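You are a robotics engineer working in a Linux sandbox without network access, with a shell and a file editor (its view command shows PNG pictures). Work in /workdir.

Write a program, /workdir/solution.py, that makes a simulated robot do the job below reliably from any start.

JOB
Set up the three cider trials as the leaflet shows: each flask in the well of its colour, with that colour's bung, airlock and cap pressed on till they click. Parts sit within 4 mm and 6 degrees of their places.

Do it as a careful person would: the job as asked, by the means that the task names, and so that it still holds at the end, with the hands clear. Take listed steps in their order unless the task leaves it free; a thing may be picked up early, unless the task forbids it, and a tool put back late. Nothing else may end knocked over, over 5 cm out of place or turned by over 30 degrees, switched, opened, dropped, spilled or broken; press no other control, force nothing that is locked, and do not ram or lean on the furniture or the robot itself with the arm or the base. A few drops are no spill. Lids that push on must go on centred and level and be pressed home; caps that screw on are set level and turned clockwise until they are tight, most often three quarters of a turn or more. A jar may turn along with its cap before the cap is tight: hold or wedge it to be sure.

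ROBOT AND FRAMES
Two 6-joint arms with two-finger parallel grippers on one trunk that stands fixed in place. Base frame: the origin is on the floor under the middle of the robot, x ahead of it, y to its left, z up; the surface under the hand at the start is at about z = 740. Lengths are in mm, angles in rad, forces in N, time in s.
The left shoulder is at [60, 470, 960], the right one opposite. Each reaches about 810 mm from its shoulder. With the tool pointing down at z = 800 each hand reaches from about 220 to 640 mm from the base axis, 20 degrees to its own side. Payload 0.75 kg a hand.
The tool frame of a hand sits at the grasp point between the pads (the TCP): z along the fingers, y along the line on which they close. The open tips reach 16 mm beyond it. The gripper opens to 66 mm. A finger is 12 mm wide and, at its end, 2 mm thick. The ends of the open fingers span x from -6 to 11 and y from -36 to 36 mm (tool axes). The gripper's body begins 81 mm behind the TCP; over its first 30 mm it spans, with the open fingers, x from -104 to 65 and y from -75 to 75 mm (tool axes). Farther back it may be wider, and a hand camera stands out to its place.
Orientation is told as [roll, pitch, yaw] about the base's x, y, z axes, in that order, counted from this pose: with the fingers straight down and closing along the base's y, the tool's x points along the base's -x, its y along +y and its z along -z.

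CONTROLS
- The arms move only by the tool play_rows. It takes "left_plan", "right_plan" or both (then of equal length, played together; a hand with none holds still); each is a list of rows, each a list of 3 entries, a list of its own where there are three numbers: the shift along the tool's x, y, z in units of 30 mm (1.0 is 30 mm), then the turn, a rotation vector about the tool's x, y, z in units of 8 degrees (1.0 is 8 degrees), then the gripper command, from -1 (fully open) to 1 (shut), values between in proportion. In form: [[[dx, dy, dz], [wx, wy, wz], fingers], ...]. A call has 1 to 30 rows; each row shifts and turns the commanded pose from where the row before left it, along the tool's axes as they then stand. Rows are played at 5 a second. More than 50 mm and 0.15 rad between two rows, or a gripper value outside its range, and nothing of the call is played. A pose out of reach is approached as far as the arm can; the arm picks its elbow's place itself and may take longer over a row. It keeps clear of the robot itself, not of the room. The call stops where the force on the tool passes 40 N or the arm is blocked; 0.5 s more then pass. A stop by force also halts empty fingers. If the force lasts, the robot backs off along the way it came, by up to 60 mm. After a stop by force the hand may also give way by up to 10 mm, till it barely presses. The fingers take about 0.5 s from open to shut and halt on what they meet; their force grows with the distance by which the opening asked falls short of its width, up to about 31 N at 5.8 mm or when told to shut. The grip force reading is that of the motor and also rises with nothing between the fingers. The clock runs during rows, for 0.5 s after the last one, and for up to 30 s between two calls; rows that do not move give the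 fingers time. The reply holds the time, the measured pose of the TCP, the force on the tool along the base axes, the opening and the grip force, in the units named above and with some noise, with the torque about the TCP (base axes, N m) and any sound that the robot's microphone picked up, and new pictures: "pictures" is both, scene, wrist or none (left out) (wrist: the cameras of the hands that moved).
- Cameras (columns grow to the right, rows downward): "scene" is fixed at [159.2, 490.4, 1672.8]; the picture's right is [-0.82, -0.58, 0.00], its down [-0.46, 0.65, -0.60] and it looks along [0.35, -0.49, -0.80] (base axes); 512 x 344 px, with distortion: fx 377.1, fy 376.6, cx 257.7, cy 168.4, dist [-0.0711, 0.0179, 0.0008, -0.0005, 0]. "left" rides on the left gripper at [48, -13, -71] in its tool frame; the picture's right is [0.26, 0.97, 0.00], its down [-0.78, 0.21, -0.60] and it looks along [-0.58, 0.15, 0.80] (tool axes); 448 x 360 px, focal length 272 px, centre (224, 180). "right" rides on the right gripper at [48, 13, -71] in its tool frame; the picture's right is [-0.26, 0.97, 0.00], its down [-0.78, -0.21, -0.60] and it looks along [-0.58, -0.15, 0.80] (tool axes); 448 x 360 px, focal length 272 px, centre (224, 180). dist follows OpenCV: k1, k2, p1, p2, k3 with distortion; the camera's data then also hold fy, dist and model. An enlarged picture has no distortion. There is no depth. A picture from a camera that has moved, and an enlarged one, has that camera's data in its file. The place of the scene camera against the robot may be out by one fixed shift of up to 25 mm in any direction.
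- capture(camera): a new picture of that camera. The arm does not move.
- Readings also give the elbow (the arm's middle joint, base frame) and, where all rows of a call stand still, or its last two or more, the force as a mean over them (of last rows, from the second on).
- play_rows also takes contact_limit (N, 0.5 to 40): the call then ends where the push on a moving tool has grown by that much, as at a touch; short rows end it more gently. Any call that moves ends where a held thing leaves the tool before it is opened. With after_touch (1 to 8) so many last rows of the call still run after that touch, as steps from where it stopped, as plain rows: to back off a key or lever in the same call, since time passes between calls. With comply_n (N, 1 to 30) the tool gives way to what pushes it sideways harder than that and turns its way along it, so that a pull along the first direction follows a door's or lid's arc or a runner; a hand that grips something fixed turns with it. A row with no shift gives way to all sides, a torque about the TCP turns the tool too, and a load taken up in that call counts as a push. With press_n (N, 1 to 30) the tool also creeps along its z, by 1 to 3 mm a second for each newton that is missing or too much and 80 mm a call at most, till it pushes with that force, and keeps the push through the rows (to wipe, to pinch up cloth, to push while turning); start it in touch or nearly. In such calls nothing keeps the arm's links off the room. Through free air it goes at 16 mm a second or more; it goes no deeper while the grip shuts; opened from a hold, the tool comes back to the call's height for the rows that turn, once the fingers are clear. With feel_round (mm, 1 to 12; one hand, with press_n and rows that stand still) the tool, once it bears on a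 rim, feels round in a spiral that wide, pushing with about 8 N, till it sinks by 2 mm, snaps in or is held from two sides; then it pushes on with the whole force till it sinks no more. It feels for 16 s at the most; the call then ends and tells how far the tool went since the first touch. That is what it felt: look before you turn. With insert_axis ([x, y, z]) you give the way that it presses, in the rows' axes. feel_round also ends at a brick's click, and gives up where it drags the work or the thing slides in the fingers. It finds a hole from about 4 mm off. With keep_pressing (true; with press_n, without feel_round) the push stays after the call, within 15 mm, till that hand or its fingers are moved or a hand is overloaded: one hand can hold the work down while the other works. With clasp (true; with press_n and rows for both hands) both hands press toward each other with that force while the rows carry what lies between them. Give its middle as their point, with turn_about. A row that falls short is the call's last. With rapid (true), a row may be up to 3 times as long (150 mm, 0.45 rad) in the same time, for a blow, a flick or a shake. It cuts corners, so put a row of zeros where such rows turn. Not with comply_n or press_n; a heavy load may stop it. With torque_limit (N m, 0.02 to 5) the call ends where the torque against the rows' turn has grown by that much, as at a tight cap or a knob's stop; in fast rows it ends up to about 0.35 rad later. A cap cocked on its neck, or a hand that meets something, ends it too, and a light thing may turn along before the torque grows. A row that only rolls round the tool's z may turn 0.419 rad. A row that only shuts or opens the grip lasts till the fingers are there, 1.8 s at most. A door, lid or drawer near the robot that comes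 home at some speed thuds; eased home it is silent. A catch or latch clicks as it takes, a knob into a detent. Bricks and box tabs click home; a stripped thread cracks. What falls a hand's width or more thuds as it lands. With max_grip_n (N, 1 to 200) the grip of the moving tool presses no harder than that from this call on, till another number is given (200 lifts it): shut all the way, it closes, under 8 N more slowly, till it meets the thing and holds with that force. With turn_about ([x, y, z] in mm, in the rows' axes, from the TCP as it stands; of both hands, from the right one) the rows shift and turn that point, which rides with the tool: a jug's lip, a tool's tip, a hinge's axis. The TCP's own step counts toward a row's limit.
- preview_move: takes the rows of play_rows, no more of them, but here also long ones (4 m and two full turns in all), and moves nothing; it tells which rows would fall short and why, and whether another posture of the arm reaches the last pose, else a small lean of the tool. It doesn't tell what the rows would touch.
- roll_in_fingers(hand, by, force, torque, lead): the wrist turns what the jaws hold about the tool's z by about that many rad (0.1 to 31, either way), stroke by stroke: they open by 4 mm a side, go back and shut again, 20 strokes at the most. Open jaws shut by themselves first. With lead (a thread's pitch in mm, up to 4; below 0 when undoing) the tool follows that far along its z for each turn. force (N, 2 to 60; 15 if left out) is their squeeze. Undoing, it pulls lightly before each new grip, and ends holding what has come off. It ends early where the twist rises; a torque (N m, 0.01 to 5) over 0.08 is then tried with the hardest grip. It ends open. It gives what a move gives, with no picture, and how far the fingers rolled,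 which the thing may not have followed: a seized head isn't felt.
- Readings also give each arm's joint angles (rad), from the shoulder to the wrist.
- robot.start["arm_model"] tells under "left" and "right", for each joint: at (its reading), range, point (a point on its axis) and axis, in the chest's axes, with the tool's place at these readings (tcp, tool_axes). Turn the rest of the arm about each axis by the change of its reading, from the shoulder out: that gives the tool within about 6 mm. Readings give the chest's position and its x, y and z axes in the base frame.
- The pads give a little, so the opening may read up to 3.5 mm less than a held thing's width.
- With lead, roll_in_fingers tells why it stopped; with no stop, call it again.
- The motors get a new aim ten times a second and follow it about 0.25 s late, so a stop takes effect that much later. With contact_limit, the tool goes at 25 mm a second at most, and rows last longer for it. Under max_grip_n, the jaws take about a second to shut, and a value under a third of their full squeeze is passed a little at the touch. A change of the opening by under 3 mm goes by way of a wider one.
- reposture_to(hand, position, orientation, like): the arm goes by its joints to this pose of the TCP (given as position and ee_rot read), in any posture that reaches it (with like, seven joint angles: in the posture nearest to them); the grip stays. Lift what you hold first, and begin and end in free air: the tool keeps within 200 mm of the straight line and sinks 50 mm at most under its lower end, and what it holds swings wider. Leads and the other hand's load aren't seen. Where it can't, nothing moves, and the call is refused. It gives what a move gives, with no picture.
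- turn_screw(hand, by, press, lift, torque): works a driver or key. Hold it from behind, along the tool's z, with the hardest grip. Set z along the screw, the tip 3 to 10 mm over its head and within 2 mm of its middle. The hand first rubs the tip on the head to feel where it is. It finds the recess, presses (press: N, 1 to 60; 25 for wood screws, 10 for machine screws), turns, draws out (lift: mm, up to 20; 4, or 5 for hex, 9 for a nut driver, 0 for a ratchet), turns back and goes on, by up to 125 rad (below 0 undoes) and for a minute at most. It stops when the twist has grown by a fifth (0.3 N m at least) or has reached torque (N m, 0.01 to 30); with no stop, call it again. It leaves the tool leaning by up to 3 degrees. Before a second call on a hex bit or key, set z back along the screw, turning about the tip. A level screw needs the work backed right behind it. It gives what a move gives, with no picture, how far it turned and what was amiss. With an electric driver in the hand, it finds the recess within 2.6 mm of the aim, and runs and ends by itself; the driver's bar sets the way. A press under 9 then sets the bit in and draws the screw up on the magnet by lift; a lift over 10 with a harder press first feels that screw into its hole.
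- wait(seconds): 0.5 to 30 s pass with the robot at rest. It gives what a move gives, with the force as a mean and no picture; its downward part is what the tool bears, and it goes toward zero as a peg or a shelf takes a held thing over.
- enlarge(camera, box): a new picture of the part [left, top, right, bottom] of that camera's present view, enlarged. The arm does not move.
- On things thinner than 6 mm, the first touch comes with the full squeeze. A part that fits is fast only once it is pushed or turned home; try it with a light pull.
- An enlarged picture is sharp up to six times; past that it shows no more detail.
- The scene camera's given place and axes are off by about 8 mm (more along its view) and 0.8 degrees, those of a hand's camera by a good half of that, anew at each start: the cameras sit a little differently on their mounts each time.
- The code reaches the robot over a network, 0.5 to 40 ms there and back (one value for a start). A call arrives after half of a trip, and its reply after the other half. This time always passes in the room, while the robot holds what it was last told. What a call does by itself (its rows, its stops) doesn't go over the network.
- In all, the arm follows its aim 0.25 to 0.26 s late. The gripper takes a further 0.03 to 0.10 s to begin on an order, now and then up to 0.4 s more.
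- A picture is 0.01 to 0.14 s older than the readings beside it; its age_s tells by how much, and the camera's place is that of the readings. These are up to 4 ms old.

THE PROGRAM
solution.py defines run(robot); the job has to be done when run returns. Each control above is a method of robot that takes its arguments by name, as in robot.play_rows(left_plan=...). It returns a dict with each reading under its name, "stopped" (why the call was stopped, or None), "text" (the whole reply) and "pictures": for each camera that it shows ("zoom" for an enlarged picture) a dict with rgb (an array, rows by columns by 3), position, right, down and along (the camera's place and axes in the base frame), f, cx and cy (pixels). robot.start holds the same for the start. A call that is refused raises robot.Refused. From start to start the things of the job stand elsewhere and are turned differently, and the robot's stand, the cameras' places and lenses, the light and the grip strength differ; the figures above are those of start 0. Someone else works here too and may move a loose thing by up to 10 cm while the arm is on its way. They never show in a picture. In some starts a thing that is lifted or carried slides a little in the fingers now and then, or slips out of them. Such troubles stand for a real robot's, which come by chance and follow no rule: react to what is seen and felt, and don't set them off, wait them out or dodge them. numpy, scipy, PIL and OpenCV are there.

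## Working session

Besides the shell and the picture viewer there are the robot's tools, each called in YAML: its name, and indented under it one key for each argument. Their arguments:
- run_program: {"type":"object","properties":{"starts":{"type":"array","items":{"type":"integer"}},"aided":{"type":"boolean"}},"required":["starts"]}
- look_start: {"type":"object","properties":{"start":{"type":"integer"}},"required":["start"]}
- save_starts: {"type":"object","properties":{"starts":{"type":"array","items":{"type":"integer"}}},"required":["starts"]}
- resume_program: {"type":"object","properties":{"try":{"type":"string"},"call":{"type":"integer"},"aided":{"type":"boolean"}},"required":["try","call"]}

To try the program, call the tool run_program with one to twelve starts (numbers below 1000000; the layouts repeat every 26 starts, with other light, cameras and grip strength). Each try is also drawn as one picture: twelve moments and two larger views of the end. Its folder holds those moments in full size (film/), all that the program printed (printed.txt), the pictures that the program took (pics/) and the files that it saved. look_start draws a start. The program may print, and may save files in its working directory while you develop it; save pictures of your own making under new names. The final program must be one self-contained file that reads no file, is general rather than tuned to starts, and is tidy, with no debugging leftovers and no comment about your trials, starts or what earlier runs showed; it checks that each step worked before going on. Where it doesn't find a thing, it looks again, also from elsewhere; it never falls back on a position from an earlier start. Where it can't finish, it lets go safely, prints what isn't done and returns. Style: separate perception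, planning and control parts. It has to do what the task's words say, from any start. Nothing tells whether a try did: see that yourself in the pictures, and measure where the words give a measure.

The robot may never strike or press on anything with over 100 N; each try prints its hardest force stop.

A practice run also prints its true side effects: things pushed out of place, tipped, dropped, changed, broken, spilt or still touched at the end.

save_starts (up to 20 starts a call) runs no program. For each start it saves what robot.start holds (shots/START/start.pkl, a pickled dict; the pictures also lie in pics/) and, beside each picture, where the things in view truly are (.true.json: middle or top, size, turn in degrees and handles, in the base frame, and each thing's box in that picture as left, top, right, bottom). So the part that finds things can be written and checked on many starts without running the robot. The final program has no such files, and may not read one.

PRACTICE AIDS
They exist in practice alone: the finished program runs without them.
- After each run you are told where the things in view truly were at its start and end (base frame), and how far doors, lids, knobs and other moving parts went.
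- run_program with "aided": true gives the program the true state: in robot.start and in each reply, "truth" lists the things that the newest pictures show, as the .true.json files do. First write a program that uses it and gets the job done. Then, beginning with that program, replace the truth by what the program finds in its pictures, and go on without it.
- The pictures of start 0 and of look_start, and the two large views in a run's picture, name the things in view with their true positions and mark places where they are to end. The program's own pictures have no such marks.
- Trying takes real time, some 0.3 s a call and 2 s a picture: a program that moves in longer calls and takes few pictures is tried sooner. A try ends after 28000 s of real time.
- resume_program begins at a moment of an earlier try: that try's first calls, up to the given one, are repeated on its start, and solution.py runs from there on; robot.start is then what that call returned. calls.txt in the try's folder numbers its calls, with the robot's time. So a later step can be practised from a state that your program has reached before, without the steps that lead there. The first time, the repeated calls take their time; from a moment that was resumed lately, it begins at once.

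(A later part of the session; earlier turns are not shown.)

View /workdir/dev/m1.png

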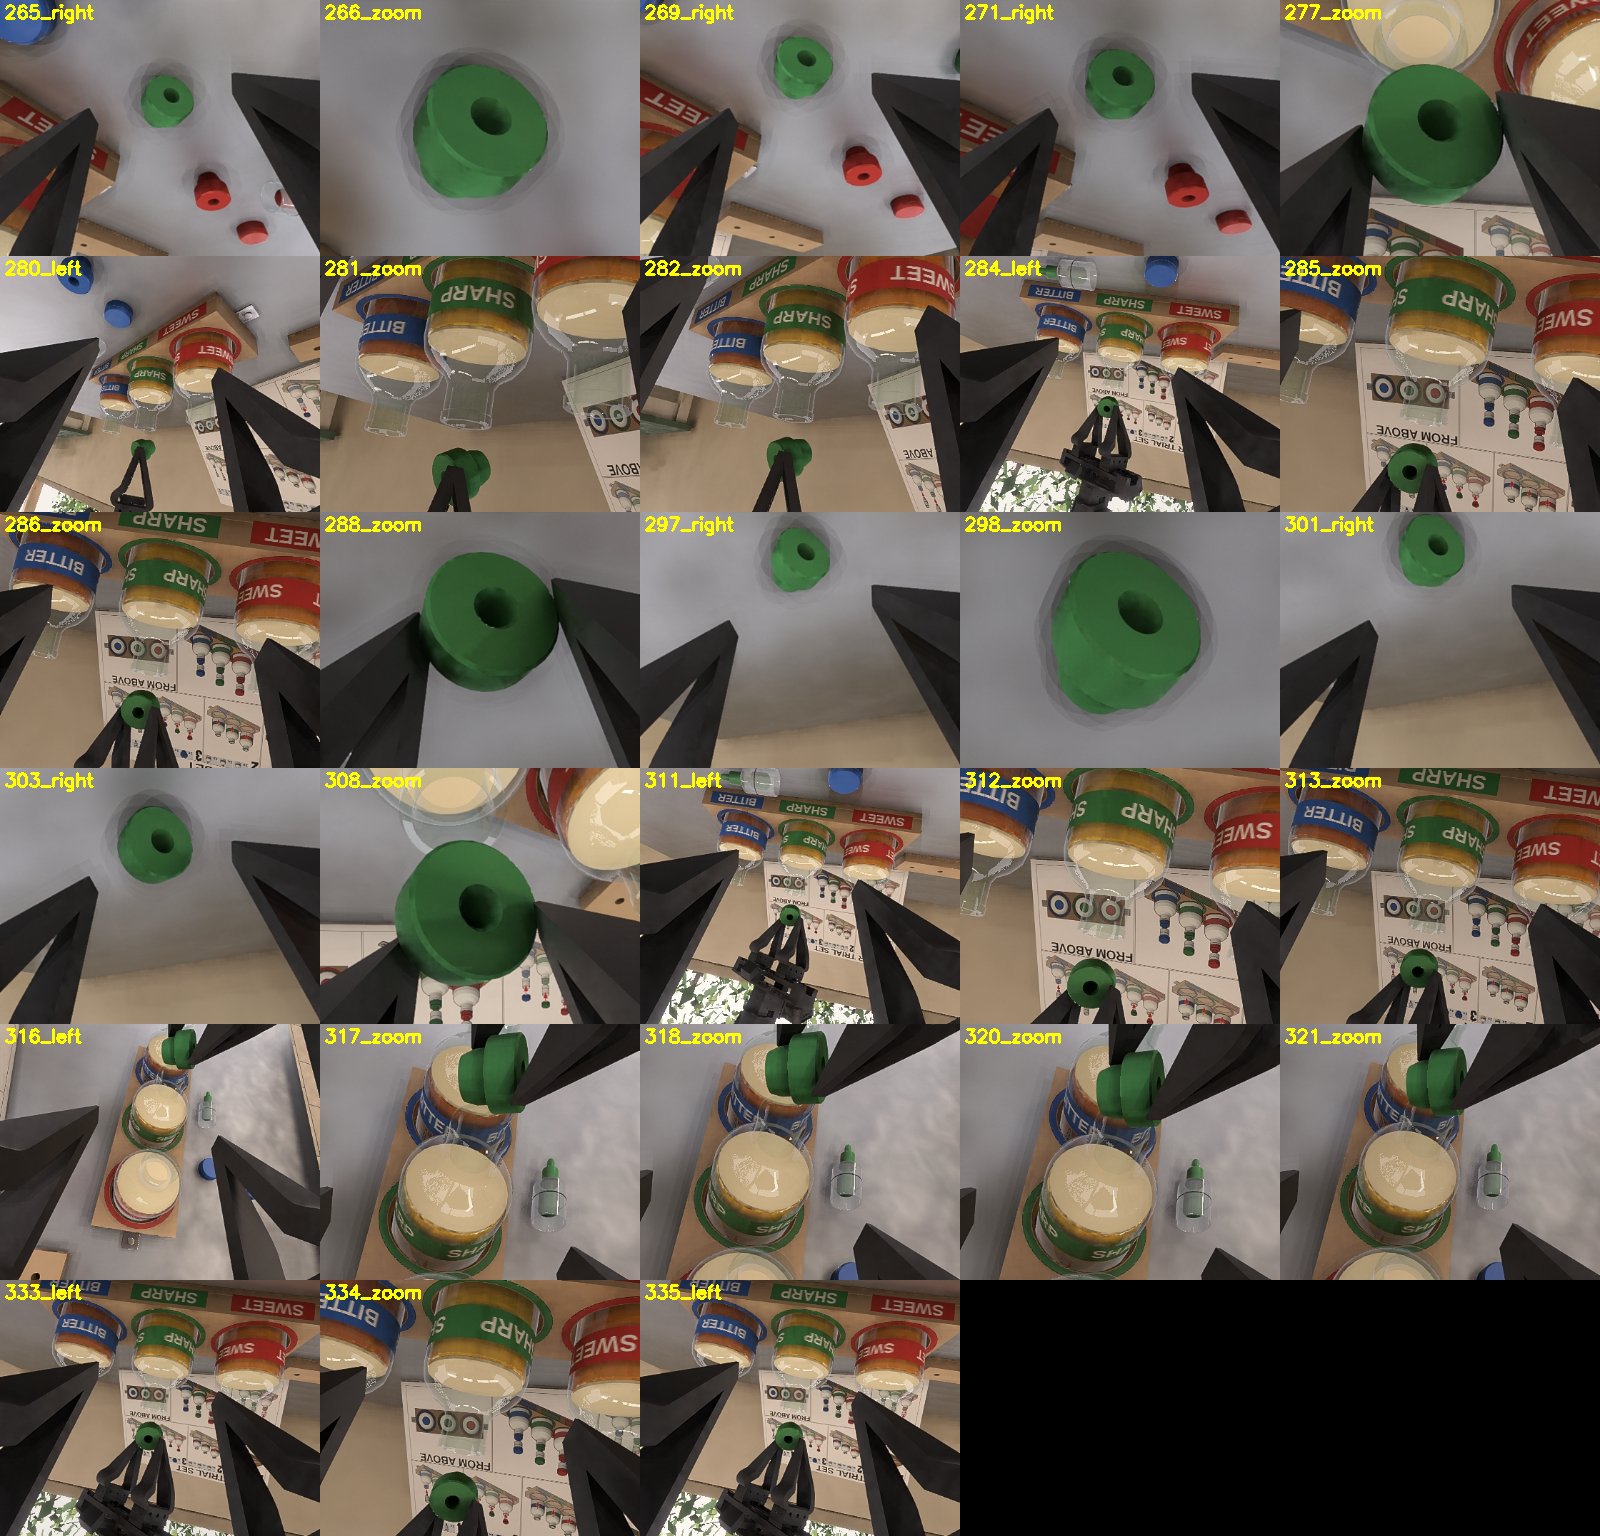

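```bash
cd /workdir && wc -l src/* && cat src/f_*.py
```

```text
   376 src/a_geometry.py
   466 src/b_perception.py
   554 src/c_world.py
   655 src/d_planning.py
   263 src/e_control.py
   301 src/f_skills.py
   110 src/g_job.py
  2725 total
class Skills:
    """What the hands can do: go somewhere, look, search, take a thing, set it down, press it home."""

    PUSHES = {"flask": (0, 0, 0, 0, 7), "part": (0, 0, 2, 4, 7, 10, 13, 16, 20, 24)}
    GRIP_TOLERANCE = np.array([2.0, 2.0, 1.8])
    MOUTH_TOLERANCE = np.array([1.1, 1.1, 2.5])

    def __init__(self, robot):
        self.world = World(robot.start)
        self.robot = Robot(robot, self.world)
        self.planner = Planner(self.world)
        self.arms = self.robot.arms

    # ---- moving

    def go(self, hand, q):
        """Takes an arm to a posture on a free path; the other arm gives way if it must."""
        path = None if self.planner.in_the_way(hand, q) else self.planner.route(hand, q)
        if path is None:
            self.park(other(hand))
            path = self.planner.route(hand, q)
        self.travel(hand, path)

    def park(self, hand):
        """Takes an arm out of the way; if the other one bars that, the other one goes first."""
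        parking = self.planner.parking(hand)
        if np.abs(self.arms[hand].q - parking).max() > 0.15:
            path = self.planner.route(hand, parking)
            if path is None:
                self.travel(other(hand), self.planner.route(other(hand), self.planner.parking(other(hand))))
            self.travel(hand, path or self.planner.route(hand, parking))

    def travel(self, hand, path):
        if path is None:
            raise Setback(f"the {hand} hand has no free path")
        if not self.arms[hand].travel(path):
            for flask in self.world.loose_flasks():
                self.world.lost(flask)
            raise Setback(f"the {hand} hand was held up on its way")

    # ---- looking

    def look_closely(self, hand, things, margin=9):
        """Takes a picture that is enlarged around the things; tells which of them were seen."""
        marks = np.vstack([transform(self.world.pose(thing), mark) for thing in things for mark in thing.shape.marks])
        window = self.planner.window(hand, (marks[:, None] + box(*[(-margin, margin)] * 3)).reshape(-1, 3))
        return self.world.observe(self.robot.picture(hand, window), things)

    def look_around(self, hand):
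        """Takes a whole picture, and a closer one of each patch that may be a missing thing."""
        picture = self.robot.picture(hand)
        seen = self.world.observe(picture)
        for thing in [thing for thing in seen if not thing.place and thing.kind in STACK]:
            for hint in self.world.candidates(thing, picture)[:1]:
                window = self.planner.window(hand, transform(hint.pose, thing.shape.skin * 1.5))
                if window and hint.match > 0.45:
                    seen.update(self.world.observe(self.robot.picture(hand, window), [thing]))
        return seen

    def survey(self):
        """Calibrates the cameras and finds the rack, the leaflet and the loose things."""
        for hand in HANDS:
            self.arms[hand].set_opening(FULL_OPENING)
            self.park(hand)
        search, pictures = Search(self.planner, list(self.world.things.values())), []
        for hand in HANDS:
            for view in filter(None, (search.next_view([hand]) for _ in range(6))):
                self.go(*view)
                pictures.append(self.robot.picture(hand))
            self.world.calibrate_camera([picture for picture in pictures if picture.hand == hand])
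        wells = [self.world.things["well", colour] for colour in COLOURS]
        self.world.review(pictures * 2, wells)
        while not all(well.place for well in wells) and (view := search.next_view(HANDS)):
            self.go(*view)
            pictures.append(self.robot.picture(view[0]))
            self.world.observe(pictures[-1], wells)
        if not self.world.known("well"):
            raise Setback("the rack is nowhere to be seen")
        for view in self.planner.leaflet_views():
            self.go(*view)
            pictures.append(self.robot.picture(view[0]))
        self.world.locate_leaflet(pictures)
        if not self.world.leaflet:
            raise Setback("the leaflet is nowhere to be seen")
        for well in self.world.known("well"):
            well.place = "stack"
        self.world.review(pictures)
        self.search(search)

    def search(self, search):
        """Looks from one new place after another till nothing is missing or nothing is left unseen."""
        while any(not thing.place for thing in search.chances) and (view := search.next_view(HANDS)):
            self.go(*view)
            self.look_around(view[0])

    def find(self, thing):
        """Searches for the thing if it is missing, and for any flask that could be knocked over."""
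        for hand in HANDS:
            if self.world.may_be_in_seat(thing):
                self.look_into_seat(hand, thing)
        missing = [t for t in self.world.things.values()
                   if not t.place and (t is thing or t.kind == "flask" and t.may_have_tumbled)]
        if missing:
            self.search(Search(self.planner, missing))
        if not thing.place:
            raise Setback(f"the {thing} is nowhere to be seen", weight=4)

    def look_into_seat(self, hand, thing):
        """Looks whether a thing that was dropped has fallen into its seat. A flask is then home."""
        self.park(other(hand))
        self.world.suppose_in_seat(thing)
        there = False
        try:
            if path := self.planner.path_to_view(hand, [thing], elevations=(20, 40), distance=260):
                self.travel(hand, path)
                there = self.look_around(hand)[thing] and self.look_closely(hand, [thing])[thing]
        finally:
            if not there:
                self.world.lost(thing)
        if there and thing.kind == "flask" and norm(self.world.off_seat(thing)) < 5:
            thing.place = "stack"

    # ---- taking

    def approach(self, thing, plan):
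        """Looks at the thing with the hand that is to take it, and plans anew from what it sees."""
        checked_by = None
        for _ in range(6):
            self.find(thing)
            transfer = plan(thing) if thing.place == "table" else None
            if not transfer or transfer.take.hand == checked_by:
                return transfer
            hand, q = transfer.take.hand, transfer.take.q
            if thing.kind == "flask" or self.planner.in_the_way(hand, q):
                self.park(other(hand))
            if thing.kind == "flask":
                path = self.planner.path_to_view(hand, [thing], q, elevations=(25, 50), distance=230)
            else:
                steepest = 60 if thing.may_have_tumbled else 85
                path = self.planner.path_to_view(hand, [thing], q, elevations=(45, steepest))
            if path:
                self.travel(hand, path)
                seen = self.look_around(hand)[thing]
                if thing.place and not (self.look_closely(hand, [thing])[thing] or seen):
                    self.world.lost(thing)
            checked_by = hand if thing.place else None
        raise Setback(f"the {thing} could not be made out")

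    def take(self, thing, stance):
        """Comes down on the thing, grips it and lifts it."""
        hand, arm = stance.hand, self.arms[stance.hand]
        first = self.world.pose(thing)

        def above(height):
            return backed_out(self.world.pose(thing) @ inverse(first) @ stance.tool, height)

        arm.set_opening(stance.opening)
        self.go(hand, arm.kinematics.solve(above(40)))
        self.make_sure_of(thing, hand, first)
        arm.slide(above(14))
        self.make_sure_of(thing, hand, first)
        arm.settle(above(0), TIP_CENTRE, self.GRIP_TOLERANCE, leeway=2.5 if stance.grip.square else 4.5)
        arm.set_opening(0)
        width = arm.opening
        if not stance.grip.widths[0] - 4.5 < width < stance.grip.widths[1] + 2.5:
            arm.set_opening(stance.opening)
            self.world.lost(thing)
            raise Setback(f"the fingers shut to {width:.0f} mm and not on the {thing}")
        self.world.grasped(thing, hand, stance.grip.square)
        if thing.kind == "flask" and (nearer := self.planner.drawn_in(thing)) is not None:
            arm.slide(nearer)
        arm.rise(45)

    def make_sure_of(self, thing, hand, pose):
        """A last look at a thing that is about to be taken; someone may have moved it."""
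        if thing.kind == "flask":
            moved = self.world.has_left(thing, self.robot.picture(hand))
            if moved:
                self.world.lost(thing)
        elif self.world.share_in_sight(thing, hand) > 0.3:
            seen = self.world.observe(self.robot.picture(hand), [thing])[thing]
            moved = seen is False or norm(self.world.pose(thing)[:3, 3] - pose[:3, 3]) > 10
        else:
            moved = False
        if moved:
            raise Setback(f"the {thing} is not where it was")

    # ---- bringing

    def tool_for(self, thing, pose, height=0.0):
        """The tool's pose that puts a held thing's foot and axis that high over the pose, with the least turn."""
        now = self.world.pose(thing)
        goal = make_pose(pose[:3, 3] + UP * height, shortest_turn(now[:3, 2], pose[:3, 2]) @ now[:3, :3])
        return goal @ inverse(self.world.local_pose(thing))

    def over_seat(self, thing, height):
        return self.tool_for(thing, self.world.seat(thing), height)

    def carry(self, thing, stance, height):
        """Brings a held thing to that height over the stance, and sees how it lies in the fingers."""
        hand = stance.hand
        self.go(hand, self.arms[hand].kinematics.solve(shifted(stance.tool, UP * height)))
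        self.world.may_have_slid(thing, 2, 3 * DEG)
        if thing.kind in PARTS and self.world.share_in_sight(thing, hand) > 0.3:
            self.sight_held(hand, [thing])

    def sight_held(self, hand, things):
        """Looks at a held thing, the first one given, and more widely if it has slid."""
        if not self.look_closely(hand, things)[things[0]]:
            self.world.may_have_slid(things[0], 6, 10 * DEG)
            self.look_closely(hand, things, margin=25)

    def landmarks(self, thing):
        """A held thing, and the part of its stack that shows best where it is to go."""
        support = self.world.support(thing)
        return [thing, self.world.support(support) if support.kind == "airlock" else support]

    def watch(self, thing):
        """Looks at a held thing and its stack from two sides with the other hand's camera."""
        watcher, pair, across = other(thing.place), self.landmarks(thing), None
        for _ in range(2):
            path = self.planner.path_to_view(watcher, pair, across=across, elevations=(10, 40), distance=250)
            if path is None:
                break
            self.travel(watcher, path)
            self.look_around(watcher)
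            self.sight_held(watcher, pair)
            eye = self.arms[watcher].model.camera()[:3, 3]
            across = turn_z(azimuth_of(self.world.mark_centre(thing) - eye))[:, 0]

    def glance(self, thing):
        """One more look by the other hand's camera from where it is."""
        watcher = other(thing.place)
        if self.world.share_in_sight(thing, watcher) > 0.3:
            self.sight_held(watcher, self.landmarks(thing))

    def line_up(self, thing):
        """Brings a held thing's foot just over the mouth into which it is to go."""
        arm, depth = self.arms[thing.place], SEAT_DEPTH[thing.kind]
        arm.slide(self.over_seat(thing, depth + 16))
        self.watch(thing)
        arm.slide(self.over_seat(thing, depth + 9))
        self.world.may_have_slid(thing, 0.5, 0.5 * DEG)
        self.glance(thing)
        arm.settle(self.over_seat(thing, depth + 4), self.world.local_pose(thing)[:3, 3], self.MOUTH_TOLERANCE)

    def press(self, thing):
        """Lowers a lined-up thing into its seat and bears down, harder and harder; tells whether it is home."""
        arm, depth = self.arms[thing.place], SEAT_DEPTH[thing.kind]
        for push in self.PUSHES["flask" if thing.kind == "flask" else "part"]:
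            height = self.world.off_seat(thing)[2]
            if thing.clicked or height > depth - 3.5 and push > 2:
                break
            goal = self.over_seat(thing, max(height - 8, -1))
            if push == 0:
                arm.shift(goal, self.world.local_pose(thing)[:3, 3], push)
            else:
                arm.slide(goal, push)
        arm.relax()
        if thing.kind == "flask":
            self.world.may_have_slid(thing, 2, DEG)
            self.glance(thing)
            return self.world.off_seat(thing)[2] < 4
        self.world.may_have_shifted(thing.colour)
        return thing.clicked

    def put_home(self, thing, stance):
        """Puts a held thing into its seat and lets go of it there."""
        depth = SEAT_DEPTH[thing.kind]
        self.carry(thing, stance, depth + CARRYING_GAP[thing.kind])
        for _ in range(3):
            self.line_up(thing)
            if self.press(thing):
                self.let_go(thing, "stack", stance.opening)
                return self.check_seated(thing, other(stance.hand))
            self.arms[stance.hand].rise(depth + 16 - self.world.off_seat(thing)[2])
            self.world.may_have_slid(thing, 2, 3 * DEG)
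        raise Setback(f"the {thing} does not go home")

    def check_seated(self, thing, watcher):
        """Sees that a part has stayed in its seat when the fingers left it."""
        if thing.kind in PARTS and self.world.share_in_sight(thing, watcher) > 0.6:
            if self.look_closely(watcher, [thing])[thing] is False and self.look_around(watcher)[thing] is False:
                self.world.lost(thing)
                raise Setback(f"the {thing} has not stayed in its place")

    def set_down(self, thing, stance):
        """Leaves a held thing on the table."""
        arm = self.arms[stance.hand]
        self.carry(thing, stance, 40)
        arm.slide(self.tool_for(thing, stance.pose, 10))
        arm.slide(self.tool_for(thing, stance.pose, -2), push=1.5 + GRAVITY * thing.shape.mass)
        arm.relax()
        self.let_go(thing, "table", stance.opening)

    def let_go(self, thing, place, opening):
        arm = self.arms[thing.place]
        self.world.released(thing, place)
        arm.set_opening(opening)
        arm.back_out(45)
        arm.set_opening(FULL_OPENING)
```

View /workdir/dev/m2.png

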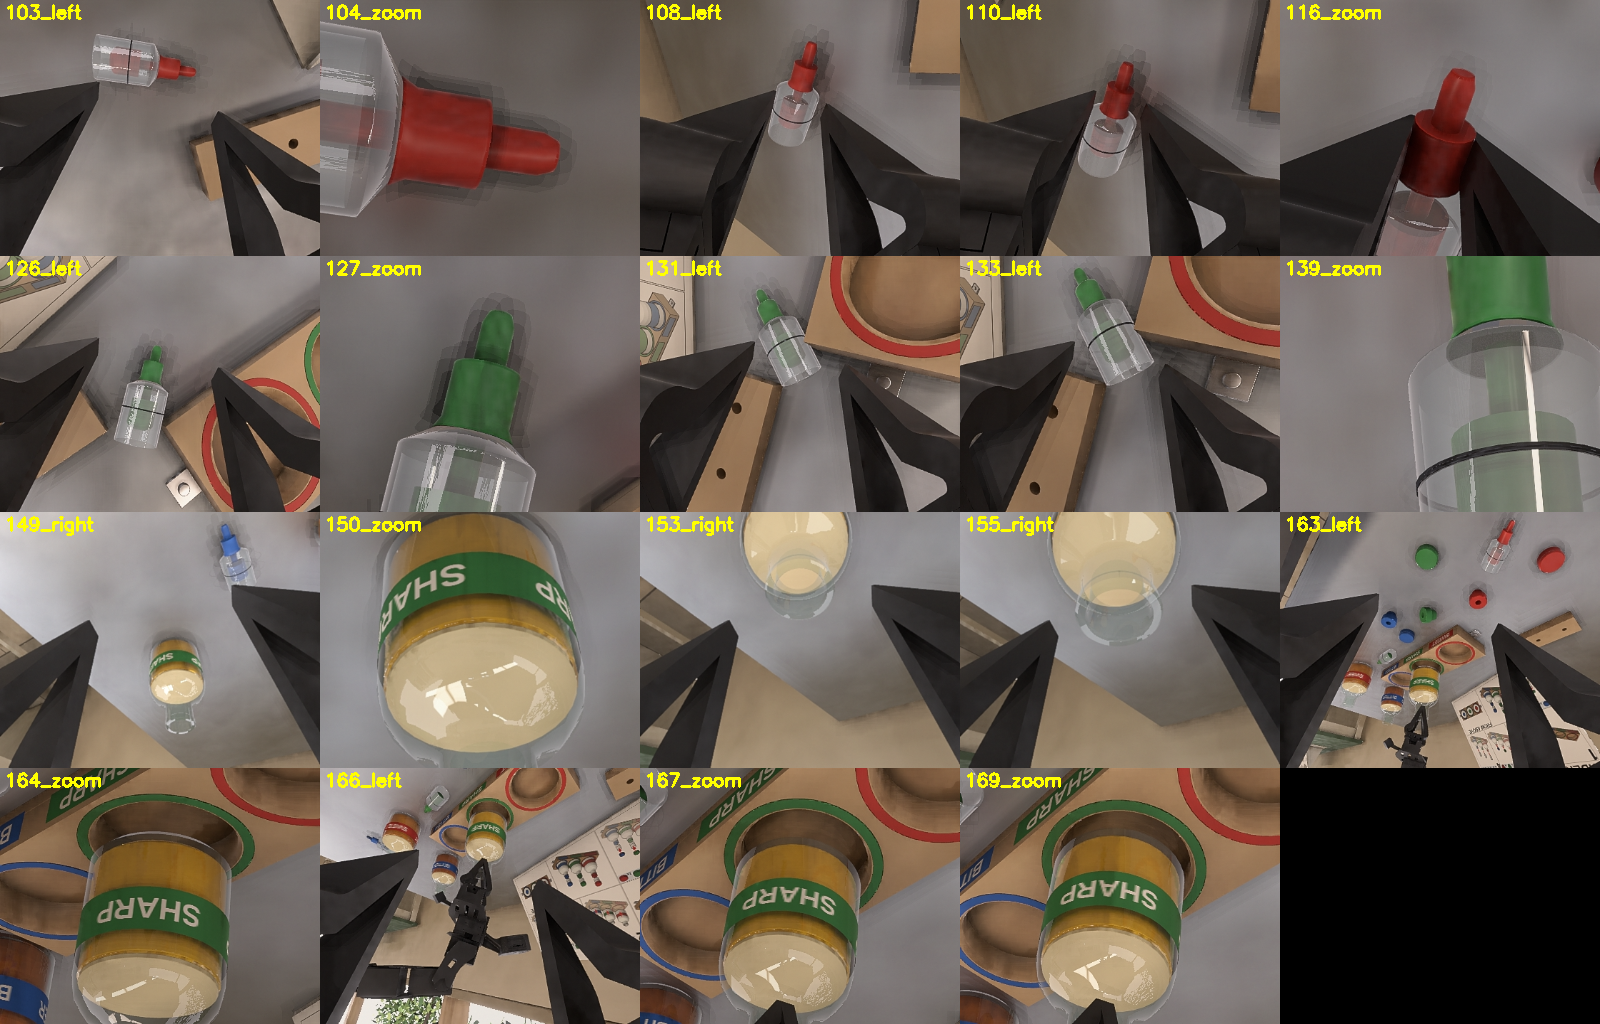

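```bash
cd /workdir && cat src/c_world.py
```

```text
class Filter:
    """An iterated Kalman filter over blocks of numbers."""

    def __init__(self):
        self.x, self.cov = np.zeros(0), np.zeros((0, 0))

    def add(self, spread):
        block = np.arange(len(self.x), len(self.x) + len(spread))
        self.x = np.pad(self.x, (0, len(spread)))
        self.cov = np.pad(self.cov, (0, len(spread)))
        self.fade(block, 0.0, spread)
        return block

    def fade(self, block, keep, spread):
        """Keeps that share of what is known of a block and lets the rest start anew."""
        self.x[block] *= keep
        self.cov[block] *= keep
        self.cov[:, block] *= keep
        self.cov[block, block] += (1 - keep ** 2) * np.square(spread)

    def slopes(self, function, active, x):
        value = function(x)
        columns = []
        for index in active:
            moved = x.copy()
            moved[index] += 1e-4
            columns.append((function(moved) - value) / 1e-4)
        return value, np.column_stack(columns)

    def derive(self, block, function, active, spread):
        """Makes a block a function of the active numbers, plus fresh noise."""
        value, slopes = self.slopes(function, active, self.x)
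        step = np.eye(len(self.x))
        step[block] = 0
        step[np.ix_(block, active)] = slopes
        self.x[block] = value
        self.cov = step @ self.cov @ step.T
        self.cov[block, block] += np.square(spread)

    def update(self, residuals, active, gate=np.inf):
        """Takes in whitened residuals unless they contradict what is known by more than the gate."""
        prior = self.cov[np.ix_(active, active)]
        weight = np.linalg.inv(prior)
        change, x = np.zeros(len(active)), self.x.copy()
        for _ in range(3):
            value, slopes = self.slopes(residuals, active, x)
            posterior = np.linalg.inv(weight + slopes.T @ slopes)
            change = posterior @ slopes.T @ (slopes @ change - value)
            x[active] = self.x[active] + change
        if change @ weight @ change > gate:
            return False
        gain = self.cov[:, active] @ weight
        self.x += gain @ change
        self.cov += gain @ (posterior - prior) @ gain.T
        self.cov = (self.cov + self.cov.T) / 2
        return True


@dataclass
class ArmState:
    """What an arm's motors read, and the mass that it carries."""
    q: np.ndarray
    opening: float
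    torques: np.ndarray


class ArmModel:
    """Where a hand and its camera truly are, given the readings and the filter's numbers."""

    DRIFT = np.array([1.3, 1.3, 1.3, 0.25 * DEG, 0.25 * DEG, 0.25 * DEG])

    def __init__(self, kinematics, lens, mount, estimate):
        self.kinematics, self.lens, self.nominal_mount, self.estimate = kinematics, lens, mount, estimate
        self.gains = np.ones(3)
        self.offsets = estimate.add(np.array([0.6, 0.6, 0.8, 2.5, 2.5, 2.5]) * DEG)
        self.flex = estimate.add([1e-5, 0.002, 0.002, 0.012, 0.012, 1e-5])
        self.drift = estimate.add(self.DRIFT)
        self.fingers = estimate.add([1.0, 1.0, 1.0])
        self.mounting = estimate.add([4, 4, 4, 0.4 * DEG, 0.4 * DEG, 0.4 * DEG])
        self.numbers = np.arange(self.offsets[0], self.mounting[-1] + 1)
        self.state = None

    def take(self, state):
        """Takes a new reading; the part of the error that no joint explains fades with travel."""
        if self.state is not None:
            travel = np.abs(state.q - self.state.q).sum() / 1.2
            travel += np.abs(state.torques - self.state.torques).sum() / 8
            self.estimate.fade(self.drift, np.exp(-travel), self.DRIFT)
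        self.state = state

    def tool(self, x=None):
        x, state = self.estimate.x if x is None else x, self.state
        pose = self.kinematics.forward(state.q + x[self.offsets] + x[self.flex] * state.torques)
        drift = x[self.drift]
        return make_pose(transform(pose, x[self.fingers]) + drift[:3], rotation(drift[3:]) @ pose[:3, :3])

    def mount(self, x=None):
        change = (self.estimate.x if x is None else x)[self.mounting]
        return make_pose(self.nominal_mount[:3, 3] + change[:3], rotation(change[3:]) @ self.nominal_mount[:3, :3])

    def camera(self, x=None):
        return self.tool(x) @ self.mount(x)

    def posture(self, tools):
        """True postures for the poses; NaN where the arm should not go."""
        q = self.kinematics.solve(tools)
        return np.where(self.kinematics.allows(q - self.estimate.x[self.offsets])[..., None], q, np.nan)

    def reading_for(self, tools, load):
        """The joint readings with which the hand will truly be at the poses."""
        x = self.estimate.x
        axes = rotation(-x[self.drift][3:]) @ tools[..., :3, :3]
        q = self.kinematics.solve(make_pose(tools[..., :3, 3] - x[self.drift][:3] - axes @ x[self.fingers], axes))
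        return q - x[self.offsets] - x[self.flex] * self.kinematics.gravity(q, load)


@dataclass(eq=False)
class Thing:
    """A thing of the job. Its place is None (unknown), "table", "stack" or the hand that holds it."""
    kind: str
    colour: str
    numbers: np.ndarray
    base: np.ndarray = None
    place: str = None
    last_seen: np.ndarray = None
    trust: int = 0
    clicked: bool = False

    @property
    def shape(self):
        return SHAPES[self.kind]

    @property
    def is_fast(self):
        return self.clicked and self.place == "stack"

    @property
    def may_have_tumbled(self):
        return self.last_seen is not None

    def __str__(self):
        return f"{self.colour} {self.kind}"


class World:
    """All that is known of the arms and the things, kept up to date from the pictures."""

    NEARBY = 140.0

    def __init__(self, start):
        self.estimate = Filter()
        self.arms = {}
        for hand in HANDS:
            kinematics = Kinematics(start["arm_model"][hand], np.array(start["chest position"]))
            data = start["pictures"][hand]
            axes = Rotation.from_matrix(np.column_stack([data["right"], data["down"], data["along"]]))
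            mount = inverse(read_pose(start, hand)) @ make_pose(data["position"], axes.as_matrix())
            self.arms[hand] = ArmModel(kinematics, Lens(data), mount, self.estimate)
        names = [(kind, colour) for kind in ("well",) + STACK for colour in COLOURS] + [("stand", "wood")]
        self.things = {name: Thing(*name, self.estimate.add(np.ones(5))) for name in names}
        self.leaflet = None
        self.mishaps = []

    # ---- where things are

    def known(self, *kinds):
        return [t for t in self.things.values() if t.place and (not kinds or t.kind in kinds)]

    def loose_flasks(self):
        return [flask for flask in self.known("flask") if flask.place == "table"]

    def held_by(self, hand):
        return next((t for t in self.things.values() if t.place == hand), None)

    def load(self, hand):
        held = self.held_by(hand)
        return held.shape.mass if held else 0.0

    def carried_skin(self, hand):
        """Points on what a hand holds, in its tool frame."""
        held = self.held_by(hand)
        return transform(self.local_pose(held), held.shape.skin) if held else np.zeros((0, 3))

    def support(self, thing):
        """The thing on which this one is to sit."""
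        return self.things[(("well",) + STACK)[STACK.index(thing.kind)], thing.colour]

    def local_pose(self, thing, x=None):
        return nudged(thing.base, (self.estimate.x if x is None else x)[thing.numbers])

    def pose(self, thing, x=None):
        if thing.is_fast:
            return self.seat(thing, x)
        local = self.local_pose(thing, x)
        return self.arms[thing.place].tool(x) @ local if thing.place in HANDS else local

    def numbers(self, thing):
        """The filter's numbers on which the thing's pose depends."""
        if thing.is_fast:
            return self.numbers(self.support(thing))
        return np.union1d(thing.numbers, self.arms[thing.place].numbers) if thing.place in HANDS else thing.numbers

    def seat(self, thing, x=None):
        """The pose of the thing when it is home, on its support or where that is to be."""
        below = self.support(thing)
        under = self.pose(below, x) if below.kind == "well" or below.place == "stack" else self.seat(below, x)
        return make_pose(transform(under, UP * SEAT_HEIGHT[thing.kind]), under[:3, :3])

    def off_seat(self, thing):
        return self.pose(thing)[:3, 3] - self.seat(thing)[:3, 3]

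    def mark_centre(self, thing):
        return transform(self.pose(thing), thing.shape.marks[-1].mean(axis=0))

    def solids_of(self, thing, pose=None):
        pose = self.pose(thing) if pose is None else pose
        return [solid.at(pose) for solid in thing.shape.body]

    def rack(self):
        wells = [self.pose(well)[:3, 3] for well in self.known("well")]
        if len(wells) < 2:
            return []
        axes = turn_z(azimuth_of(wells[-1] - wells[-2]))
        sides = (-RACK_REACH, RACK_REACH)
        around = box(sides, sides, (-RACK_HEIGHT, -1.5)) @ axes.T
        return [Solid(np.vstack([well * [1, 1, 0] + (TABLE + RACK_HEIGHT) * UP + around for well in wells]))]

    def rack_middle(self):
        return np.mean([self.pose(well)[:3, 3] for well in self.known("well")], axis=0)

    def furniture(self):
        return self.rack() + ([self.leaflet] if self.leaflet else [])

    def ledges(self):
        """What a dropped thing may rest on besides the table."""
        return self.rack() + [solid for stand in self.known("stand") for solid in self.solids_of(stand)]

    def floor_under(self, kind, pose):
        """The height of what a thing in that pose seems to rest on."""
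        middle = transform(pose, UP * SHAPES[kind].height / 2)
        floors = [ledge.top for ledge in self.ledges() if kind in STACK
                  and ledge.distance(np.array([[*middle[:2], ledge.top - 1]]))[0] < 8]
        return min([TABLE] + floors, key=lambda floor: abs(floor + rest_height(kind, pose) - pose[2, 3]))

    def arm_solids(self, hand):
        arm = self.arms[hand]
        return (finger_solids(arm.tool(), arm.state.opening) + [solid.at(arm.tool()) for solid in HAND_BODY]
                + [arm.kinematics.forearm_solid(arm.state.q)])

    def scene_for(self, thing, hand):
        """What may hide the thing from a hand's camera, but for that hand's own fingers."""
        solids = self.arm_solids(other(hand)) + (self.furniture() if thing.kind != "well" else [])
        marks = []
        for neighbour in self.known():
            if neighbour is not thing:
                solids += self.solids_of(neighbour)
                if neighbour.colour == thing.colour and neighbour.kind not in ("well", "flask"):
                    marks += [transform(self.pose(neighbour), mark) for mark in neighbour.shape.marks]
        return Scene(solids, marks)

    def with_fingers(self, scene, hand, tool=None):
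        arm = self.arms[hand]
        fingers = finger_solids(arm.tool() if tool is None else tool, arm.state.opening)
        return Scene(scene.solids + fingers, scene.same_colour)

    # ---- changes of place

    def carry_over(self, thing, place, source, active, spread):
        """Gives the thing the source's pose, and an uncertainty that follows the source's."""
        base = source(self.estimate.x)

        def change(x):
            after = source(x)
            return np.concatenate([after[:3, 3] - base[:3, 3], rotation_vector(inverse(base) @ after)[:2]])

        self.estimate.derive(thing.numbers, change, active, spread)
        thing.place, thing.base = place, base

    def loosen(self, thing, changes):
        """Allows for independent changes of a thing's pose, one in each row."""
        self.estimate.cov[np.ix_(thing.numbers, thing.numbers)] += changes.T @ changes

    def may_have_slid(self, thing, shift, turn):
        """A held thing can slide along the pads and swing about the line between them."""
        swing = turn * np.append(np.cross([0, 1, 0], self.local_pose(thing)[:3, 3]), [0, 1])
        self.loosen(thing, np.vstack([np.diag([shift, 0, shift, 0, 0]), swing]))

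    def may_have_shifted(self, colour):
        """A flask has some play in its well."""
        self.loosen(self.things["flask", colour], np.diag([1.0, 1.0, 0, 0.1 * DEG, 0.1 * DEG]))

    def grasped(self, thing, hand, square):
        """The fingers have shut on the thing. A square grip centres it; any other may also have turned it."""
        arm = self.arms[hand]
        before = inverse(arm.tool()) @ self.pose(thing)
        spin = make_pose(axes=turn_z(np.arctan2(-before[1, 0], before[1, 1])))
        spread = [0.7, 10, 0.7, 0.3, 1.5 * DEG] if square else [3, 6, 3, 8 * DEG, 8 * DEG]
        self.carry_over(thing, hand, lambda x: inverse(arm.tool(x)) @ self.pose(thing, x) @ spin,
                        np.union1d(arm.numbers, thing.numbers), spread)
        if square:
            self.estimate.update(lambda x: self.local_pose(thing, x)[1, 2:] / [0.6 * DEG, 0.4], thing.numbers)

    def released(self, thing, place):
        """The thing has been let go of where the hand held it, on the table or on its stack."""
        pose = self.pose(thing)
        spin = make_pose(axes=turn_z(np.arctan2(-pose[2, 0], pose[2, 1]) if is_lying(pose) else 0.0))
        self.carry_over(thing, place, lambda x: self.pose(thing, x) @ spin, self.numbers(thing),
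                        [2, 2, 3, 3 * DEG, 3 * DEG])
        thing.trust = 2
        if not thing.is_fast:
            rest = come_to_rest(thing.kind, pose) if place == "table" else make_pose(self.seat(thing)[:3, 3])
            held_fast = [2, 3] if is_lying(pose) else [0, 1, 3]
            spread = np.array([0.2 * DEG] * 3 + [0.6])
            self.estimate.update(lambda x: ((self.pose(thing, x) - rest)[2] / spread)[held_fast], thing.numbers)

    def heard_click(self):
        for part in filter(None, map(self.held_by, HANDS)):
            if part.kind in PARTS and norm(self.off_seat(part)) < SEAT_DEPTH[part.kind] + 5:
                part.clicked = True

    def lost(self, thing):
        thing.last_seen, thing.place, thing.clicked = self.pose(thing)[:3, 3], None, False
        thing.last_seen[2] = TABLE

    def may_be_in_seat(self, thing):
        """Whether a thing is missing and was lost so near its seat that it may have fallen into that."""
        return (thing.kind in STACK and not thing.place and thing.may_have_tumbled
                and self.support(thing).place == "stack"
                and norm(thing.last_seen[:2] - self.seat(thing)[:2, 3]) < 80)

    def suppose_in_seat(self, thing):
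        """Expects a missing thing to sit loose in its seat."""
        depth = SEAT_DEPTH[thing.kind] if thing.kind in PARTS else 0.0
        thing.place, thing.base, thing.trust = "table", shifted(self.seat(thing), UP * depth / 3), 1
        self.estimate.fade(thing.numbers, 0.0, [2, 2, 1 + depth / 3, 2 * DEG, 2 * DEG])

    # ---- pictures

    @contextlib.contextmanager
    def looking_back(self):
        """Lets the arms be put where they were for earlier pictures, and brings them back after."""
        now = {hand: arm.state for hand, arm in self.arms.items()}
        yield
        self.recall(now)

    def recall(self, states):
        for hand, state in states.items():
            self.arms[hand].take(state)

    def review(self, pictures, things=None):
        with self.looking_back():
            for picture in pictures:
                self.recall(picture.states)
                self.observe(picture, things)

    def calibrate_camera(self, pictures):
        """Finds a camera's colour cast, and its place on the hand from the fingers, which stay dark."""
        first, arm = pictures[0], self.arms[pictures[0].hand]
        arm.gains = white_balance([picture.rgb for picture in pictures])
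        darkest = cv2.GaussianBlur(np.max([p.rgb for p in pictures], axis=(0, 3)) / np.float32(255), (0, 0), 0.6)
        before = self.estimate.x.copy(), self.estimate.cov.copy()
        for reach in (40, 30, 20, 12, 8, 5, 3, 2):
            points, normals, edges = finger_edges(darkest, first, arm.mount(), reach)
            self.estimate.x, self.estimate.cov = before[0].copy(), before[1].copy()
            self.estimate.update(
                lambda x: ((first.project(arm.mount(x), points) - edges) * normals).sum(axis=1) / (0.3 * reach),
                arm.mounting)

    def locate_leaflet(self, pictures):
        shots = []
        with self.looking_back():
            for picture in pictures:
                self.recall(picture.states)
                shots.append((picture, self.arms[picture.hand].camera()))
        self.leaflet = find_leaflet(triangulate(shots), self.rack_middle())

    def fuse(self, thing, sighting, picture, gate):
        """Takes a sighting into the filter. An outline's errors are far from independent."""
        arm, count = self.arms[picture.hand], len(sighting.points)
        noise = np.hypot(0.5, 0.25 * sighting.scale) * np.sqrt(max(count / 12, 1))
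        swelling = np.hypot(0.4, 0.25 * sighting.scale)
        common = 1 - 1 / np.sqrt(1 + count * (swelling / noise) ** 2)
        turn = self.pose(thing)[:3, :3].T @ sighting.pose[:3, :3]
        points = sighting.points @ (shortest_turn(turn[:, 2], UP) @ turn).T

        def residuals(x):
            pixels = picture.project(arm.camera(x), transform(self.pose(thing, x), points))
            off = ((pixels - sighting.edges) * sighting.normals).sum(axis=1)
            return (off - common * off.mean()) / noise

        return self.estimate.update(residuals, np.union1d(arm.numbers, self.numbers(thing)), gate)

    def spread_in(self, thing, picture):
        """How far the thing may be from where the picture's camera expects it."""
        arm, pose = self.arms[picture.hand], self.pose(thing)
        camera = arm.camera()

        def change(x):
            seen = camera @ inverse(arm.camera(x)) @ self.pose(thing, x)
            return np.concatenate([seen[:3, 3] - pose[:3, 3], rotation_vector(inverse(pose) @ seen)[:2]])

        active = np.union1d(arm.numbers, self.numbers(thing))
        slopes = self.estimate.slopes(change, active, self.estimate.x)[1]
        return np.sqrt(np.diag(slopes @ self.estimate.cov[np.ix_(active, active)] @ slopes.T))

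    def share_in_sight(self, thing, hand, tool=None, lens=None, scene=None):
        """How much of a thing's outline a hand's camera should see."""
        arm = self.arms[hand]
        camera = (arm.tool() if tool is None else tool) @ arm.mount()
        scene = self.with_fingers(scene or self.scene_for(thing, hand), hand, tool)
        return outline(thing.kind, self.pose(thing), lens or arm.lens, camera, scene)[2].mean()

    def track(self, thing, picture):
        """The thing's outline near where it should be, or None."""
        spread = 1.5 * self.spread_in(thing, picture) + [1, 1, 1, 0.01, 0.01]
        scene = self.with_fingers(self.scene_for(thing, picture.hand), picture.hand)
        sighting = fit_outline(thing.kind, thing.colour, self.pose(thing), spread, np.clip(2 * spread[:3].max(), 4, 20),
                               picture, self.arms[picture.hand].camera(), scene)
        good = sighting and sighting.match > MATCH_TO_TRACK[thing.kind] and sighting.in_sight > 0.25
        return sighting if good else None

    def seems_there(self, thing, picture):
        """Whether a part whose outline cannot be fitted shows its colour where it should be."""
        scene = self.with_fingers(self.scene_for(thing, picture.hand), picture.hand)
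        return thing.kind in PARTS and shows_colour(thing.kind, thing.colour, self.pose(thing), picture,
                                                    self.arms[picture.hand].camera(), scene)

    def has_left(self, flask, picture):
        """Whether a picture from close above shows that a flask is no longer in its place."""
        arm = self.arms[picture.hand]
        picture.sort_colours(arm.gains)
        return foam_is_elsewhere(self.pose(flask), picture, arm.camera())

    def fits_in(self, thing, pose):
        """Whether a thing could lie there without cutting into anything that is as sure to be there."""
        if thing.kind == "well":
            return on_table(pose[:3, 3])
        skin = transform(pose, thing.shape.skin)
        neighbours = self.known("flask") if thing.kind == "flask" else self.known()
        solids = self.furniture() + [solid for neighbour in neighbours if neighbour is not thing
                                     for solid in self.solids_of(neighbour)]
        return on_table(pose[:3, 3]) and all(solid.distance(skin).min() > -7 for solid in solids)

    def guesses(self, thing, mask, picture, camera):
        if thing.kind not in STACK:
            return template_guesses(thing.kind, mask, picture, camera)
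        tilts, guesses = RESTING_TILTS[thing.kind][:None if thing.may_have_tumbled else 1], []
        ledges = self.ledges() if thing.kind in PARTS else self.rack() * thing.may_have_tumbled
        for floor in [TABLE] + [ledge.top for ledge in ledges]:
            poses = (flask_guesses(floor, mask, picture, camera) if thing.kind == "flask"
                     else part_guesses(thing.kind, tilts, floor, mask, picture, camera))
            guesses += [pose for pose in poses if floor in (TABLE, self.floor_under(thing.kind, pose))]
        if thing.kind == "flask":
            return guesses
        if thing.place == "table" and thing.may_have_tumbled and not is_lying(self.pose(thing)):
            guesses.append(self.pose(thing) @ make_pose(UP * thing.shape.height, turn_x(np.pi)))
        return guesses

    def looks_right(self, thing, sighting, picture):
        """Whether what lies within a sighted outline suits the thing."""
        camera = self.arms[picture.hand].camera()
        if thing.kind in ("bung", "cap"):
            verdict = end_looks_right(sighting, picture, camera, thing.may_have_tumbled and sighting.clear)
            return verdict if verdict is not None else thing.kind == "bung" or not thing.may_have_tumbled
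        return thing.kind != "flask" or shows_foam(sighting, picture, camera)

    def candidates(self, thing, picture):
        """Sightings, good or poor, of what may be the thing anywhere on the table; the best first."""
        arm = self.arms[picture.hand]
        camera, scene = arm.camera(), self.with_fingers(self.scene_for(thing, picture.hand), picture.hand)
        mask = picture.masks[thing.colour].copy()
        for mark in scene.same_colour + (
                [solid.corners for solid in self.rack()] if thing.kind == "stand" else []):
            if np.all((mark - camera[:3, 3]) @ camera[:3, 2] > 20):
                corners = picture.project(camera, mark)
                cv2.fillConvexPoly(mask, corners[hull_order(corners)].astype(np.int32), 0)
        guesses = self.guesses(thing, mask, picture, camera)
        doubt = 3 if thing.kind == "well" else 1
        reach = {"flask": 20, "stand": 14, "airlock": 7}.get(thing.kind, 10)
        sightings = []
        for guess in guesses:
            spread = resting_spread(guess, 20, 4 * doubt, 1.5 * DEG * doubt)
            sighting = fit_outline(thing.kind, thing.colour, guess, spread, reach, picture, camera, scene)
            if sighting and self.fits_in(thing, sighting.pose) and self.looks_right(thing, sighting, picture):
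                sightings.append(sighting)
        return sorted(sightings, key=lambda sighting: -sighting.score)

    def best_find(self, thing, picture):
        return next((sighting for sighting in self.candidates(thing, picture) if sighting.convincing), None)

    def is_outdone(self, thing, sighting, picture):
        """Whether a bung or cap that may have tumbled suits a clear picture better when it lies another way."""
        if not (thing.kind in ("bung", "cap") and thing.place == "table" and thing.may_have_tumbled and sighting.clear):
            return False
        rival = self.best_find(thing, picture)
        return (bool(rival) and angle_between(rival.pose[:3, 2], sighting.pose[:3, 2]) > 0.3
                and (rival.match > sighting.match + 0.06 or not self.looks_right(thing, sighting, picture)))

    def discover(self, thing, sighting, picture):
        """Takes a thing as resting on the table where it was sighted."""
        if thing.place == "table" and angle_between(sighting.pose[:3, 2], self.pose(thing)[:3, 2]) < 0.3:
            if self.fuse(thing, sighting, picture, gate=25):
                return True
        floor = self.floor_under(thing.kind, sighting.pose)
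        thing.place, thing.base = "table", come_to_rest(thing.kind, sighting.pose, floor)
        height, tilt = (1.0, 2 * DEG) if thing.kind == "airlock" or floor > TABLE else (0.4, 0.2 * DEG)
        if thing.kind in PARTS and is_lying(thing.base):
            height, tilt = 1.0, 2 * DEG
        if thing.kind == "airlock" and sighting.pose[2, 2] > 0.7:
            thing.base, height = make_pose(sighting.pose[:3, 3]), 5.0
        self.estimate.fade(thing.numbers, 0.0, resting_spread(thing.base, 30, height, tilt))
        if not self.fuse(thing, sighting, picture, gate=40):
            self.lost(thing)
            return False
        thing.trust = 0
        for neighbour in self.known(*PARTS) if thing.kind == "flask" else ():
            if neighbour.place == "table" and not self.fits_in(neighbour, self.pose(neighbour)):
                self.lost(neighbour)
        return True

    def observe(self, picture, things=None):
        """Updates what the picture shows; tells for each thing if it was seen, missing or unclear (None)."""
        picture.sort_colours(self.arms[picture.hand].gains)
        things = list(self.things.values()) if things is None else things
        result, doubtful = dict.fromkeys(things), [thing for thing in things if not thing.place]
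        for thing in [thing for thing in things if thing.place]:
            expected = self.share_in_sight(thing, picture.hand, lens=picture)
            if expected < 0.3:
                continue
            sighting = self.track(thing, picture)
            if sighting and not self.is_outdone(thing, sighting, picture) and self.fuse(thing, sighting, picture, 40):
                result[thing] = True
            elif expected > 0.6:
                result[thing] = None if self.seems_there(thing, picture) else False
                if thing.place == "table":
                    doubtful.append(thing)
        for thing in doubtful:
            found = self.best_find(thing, picture)
            well_known = thing.place and thing.trust > 1
            if found and not (well_known and norm((found.pose - self.pose(thing))[:3, 3]) > self.NEARBY):
                result[thing] = self.discover(thing, found, picture)
        for thing, seen in result.items():
            if seen is not None and thing.place:
                thing.trust = min(thing.trust + (1 if seen else -1), 3)
                if thing.trust <= 0 and thing.place == "table":
                    self.lost(thing)
        return result


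def read_pose(reply, hand):
    axes = Rotation.from_euler("xyz", reply[f"{hand}_ee_rot"]).as_matrix() @ FINGERS_DOWN
    return make_pose(reply[f"{hand}_position"], axes)
```

```bash
cd /workdir && cat src/g_job.py; cat dev/build.py; ls dev/*res* dev/rec* dev/full.py
```

```text
# ======================================================================================
# The job
# ======================================================================================

class Job:
    """The leaflet's steps: all flasks, then all bungs, all airlocks and all caps."""

    PATIENCE = 8

    def __init__(self, robot):
        self.skills = Skills(robot)
        self.world, self.planner = self.skills.world, self.skills.planner
        self.steps = [self.world.things[kind, colour] for kind in STACK for colour in COLOURS]
        self.brought_forward = set()

    def do(self):
        """Goes through the steps, and then once more through any that had to be left."""
        self.persist(self.skills.survey)
        for thing in self.steps * 2:
            if thing.place != "stack" and self.world.support(thing).place == "stack":
                if thing.kind == "flask":
                    self.clear_the_way()
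                self.persist(self.install, thing)

    def clear_the_way(self):
        """Moves those parts that would be awkward to take once the stacks stand."""
        while part := self.planner.next_to_move([p for p in self.world.known(*PARTS) if p not in self.brought_forward]):
            self.brought_forward.add(part)
            self.persist(self.bring_forward, part)

    def persist(self, action, *things):
        """Repeats an action till it goes through, or gives it up and says why."""
        patience = self.PATIENCE
        while patience > 0:
            try:
                return action(*things)
            except Setback as setback:
                patience -= setback.weight
                if patience <= 0:
                    print(f"A step was given up: {setback}.")
                for hand in HANDS:
                    with contextlib.suppress(Setback):
                        self.back_off(hand)

    def attempt(self, skill, thing, stance):
        """Uses a skill in a stance; if that goes wrong, later plans will rather choose another one."""
        try:
            skill(thing, stance)
        except Setback:
            self.world.mishaps.append(stance.tool)
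            raise

    def back_off(self, hand):
        """Lifts a hand that is close to anything, without pulling out what has clicked home."""
        arm, held = self.skills.arms[hand], self.world.held_by(hand)
        if held and held.clicked:
            arm.relax()
            self.skills.let_go(held, "stack", arm.opening + 2 * FINGER_GAP)
        if not self.planner.is_clear(hand):
            arm.rise(45)
        if not held and arm.opening < FULL_OPENING - 3:
            arm.set_opening(FULL_OPENING)

    def empty_hands(self):
        for thing in filter(None, map(self.world.held_by, HANDS)):
            stance = self.planner.put_away(thing)
            if not stance:
                raise Setback(f"there is no place to leave the {thing}")
            self.attempt(self.skills.set_down, thing, stance)

    def bring_forward(self, part):
        """Moves a part to a spot where it will be easy to take once the stacks stand."""
        if part.place not in HANDS:
            self.empty_hands()
            if transfer := self.skills.approach(part, self.planner.pick_up):
                self.attempt(self.skills.take, part, transfer.take)
        self.empty_hands()

    def install(self, thing):
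        """Takes a thing to its seat, by way of the table if it needs another hand or grip."""
        for _ in range(4):
            self.empty_hands()
            transfer = self.skills.approach(thing, self.planner.next_transfer)
            if thing.place == "stack":
                return
            if not transfer:
                self.world.lost(thing)  # It may have been misjudged; the next try looks for it anew.
                break
            self.attempt(self.skills.take, thing, transfer.take)
            if transfer.bring:
                return self.attempt(self.skills.put_home, thing, transfer.bring)
        raise Setback(f"no hand can bring the {thing} to its place")

    def finish(self):
        """Takes the hands away and tells what is not done."""
        self.persist(self.empty_hands)
        for hand in HANDS:
            with contextlib.suppress(Setback):
                self.skills.park(hand)
        undone = [str(thing) for thing in self.steps if thing.place != "stack"]
        print(f"Not in place: {', '.join(undone)}." if undone else "The three trials are set up.")


def run(robot):
    job = Job(robot)
    try:
        job.do()
    except Exception as error:  # Whatever went wrong, the hands are still to let go and get clear.
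        print(f"The work was broken off: {error!r}.")
    job.finish()
import sys,glob
parts=sorted(glob.glob('/workdir/src/[a-z]_*.py'))+[f'/workdir/dev/{n}.py' for n in sys.argv[1:]]
open('/workdir/solution.py','w').write('\n\n'.join(open(p).read().strip('\n')+'\n' for p in parts))
dev/cvres_a_0.pkl
dev/cvres_a_1.pkl
dev/cvres_b_[.pkl
dev/cvres_c_[.pkl
dev/full.py
dev/rec.py
dev/res.py
dev/res2.py
dev/res3.py
```

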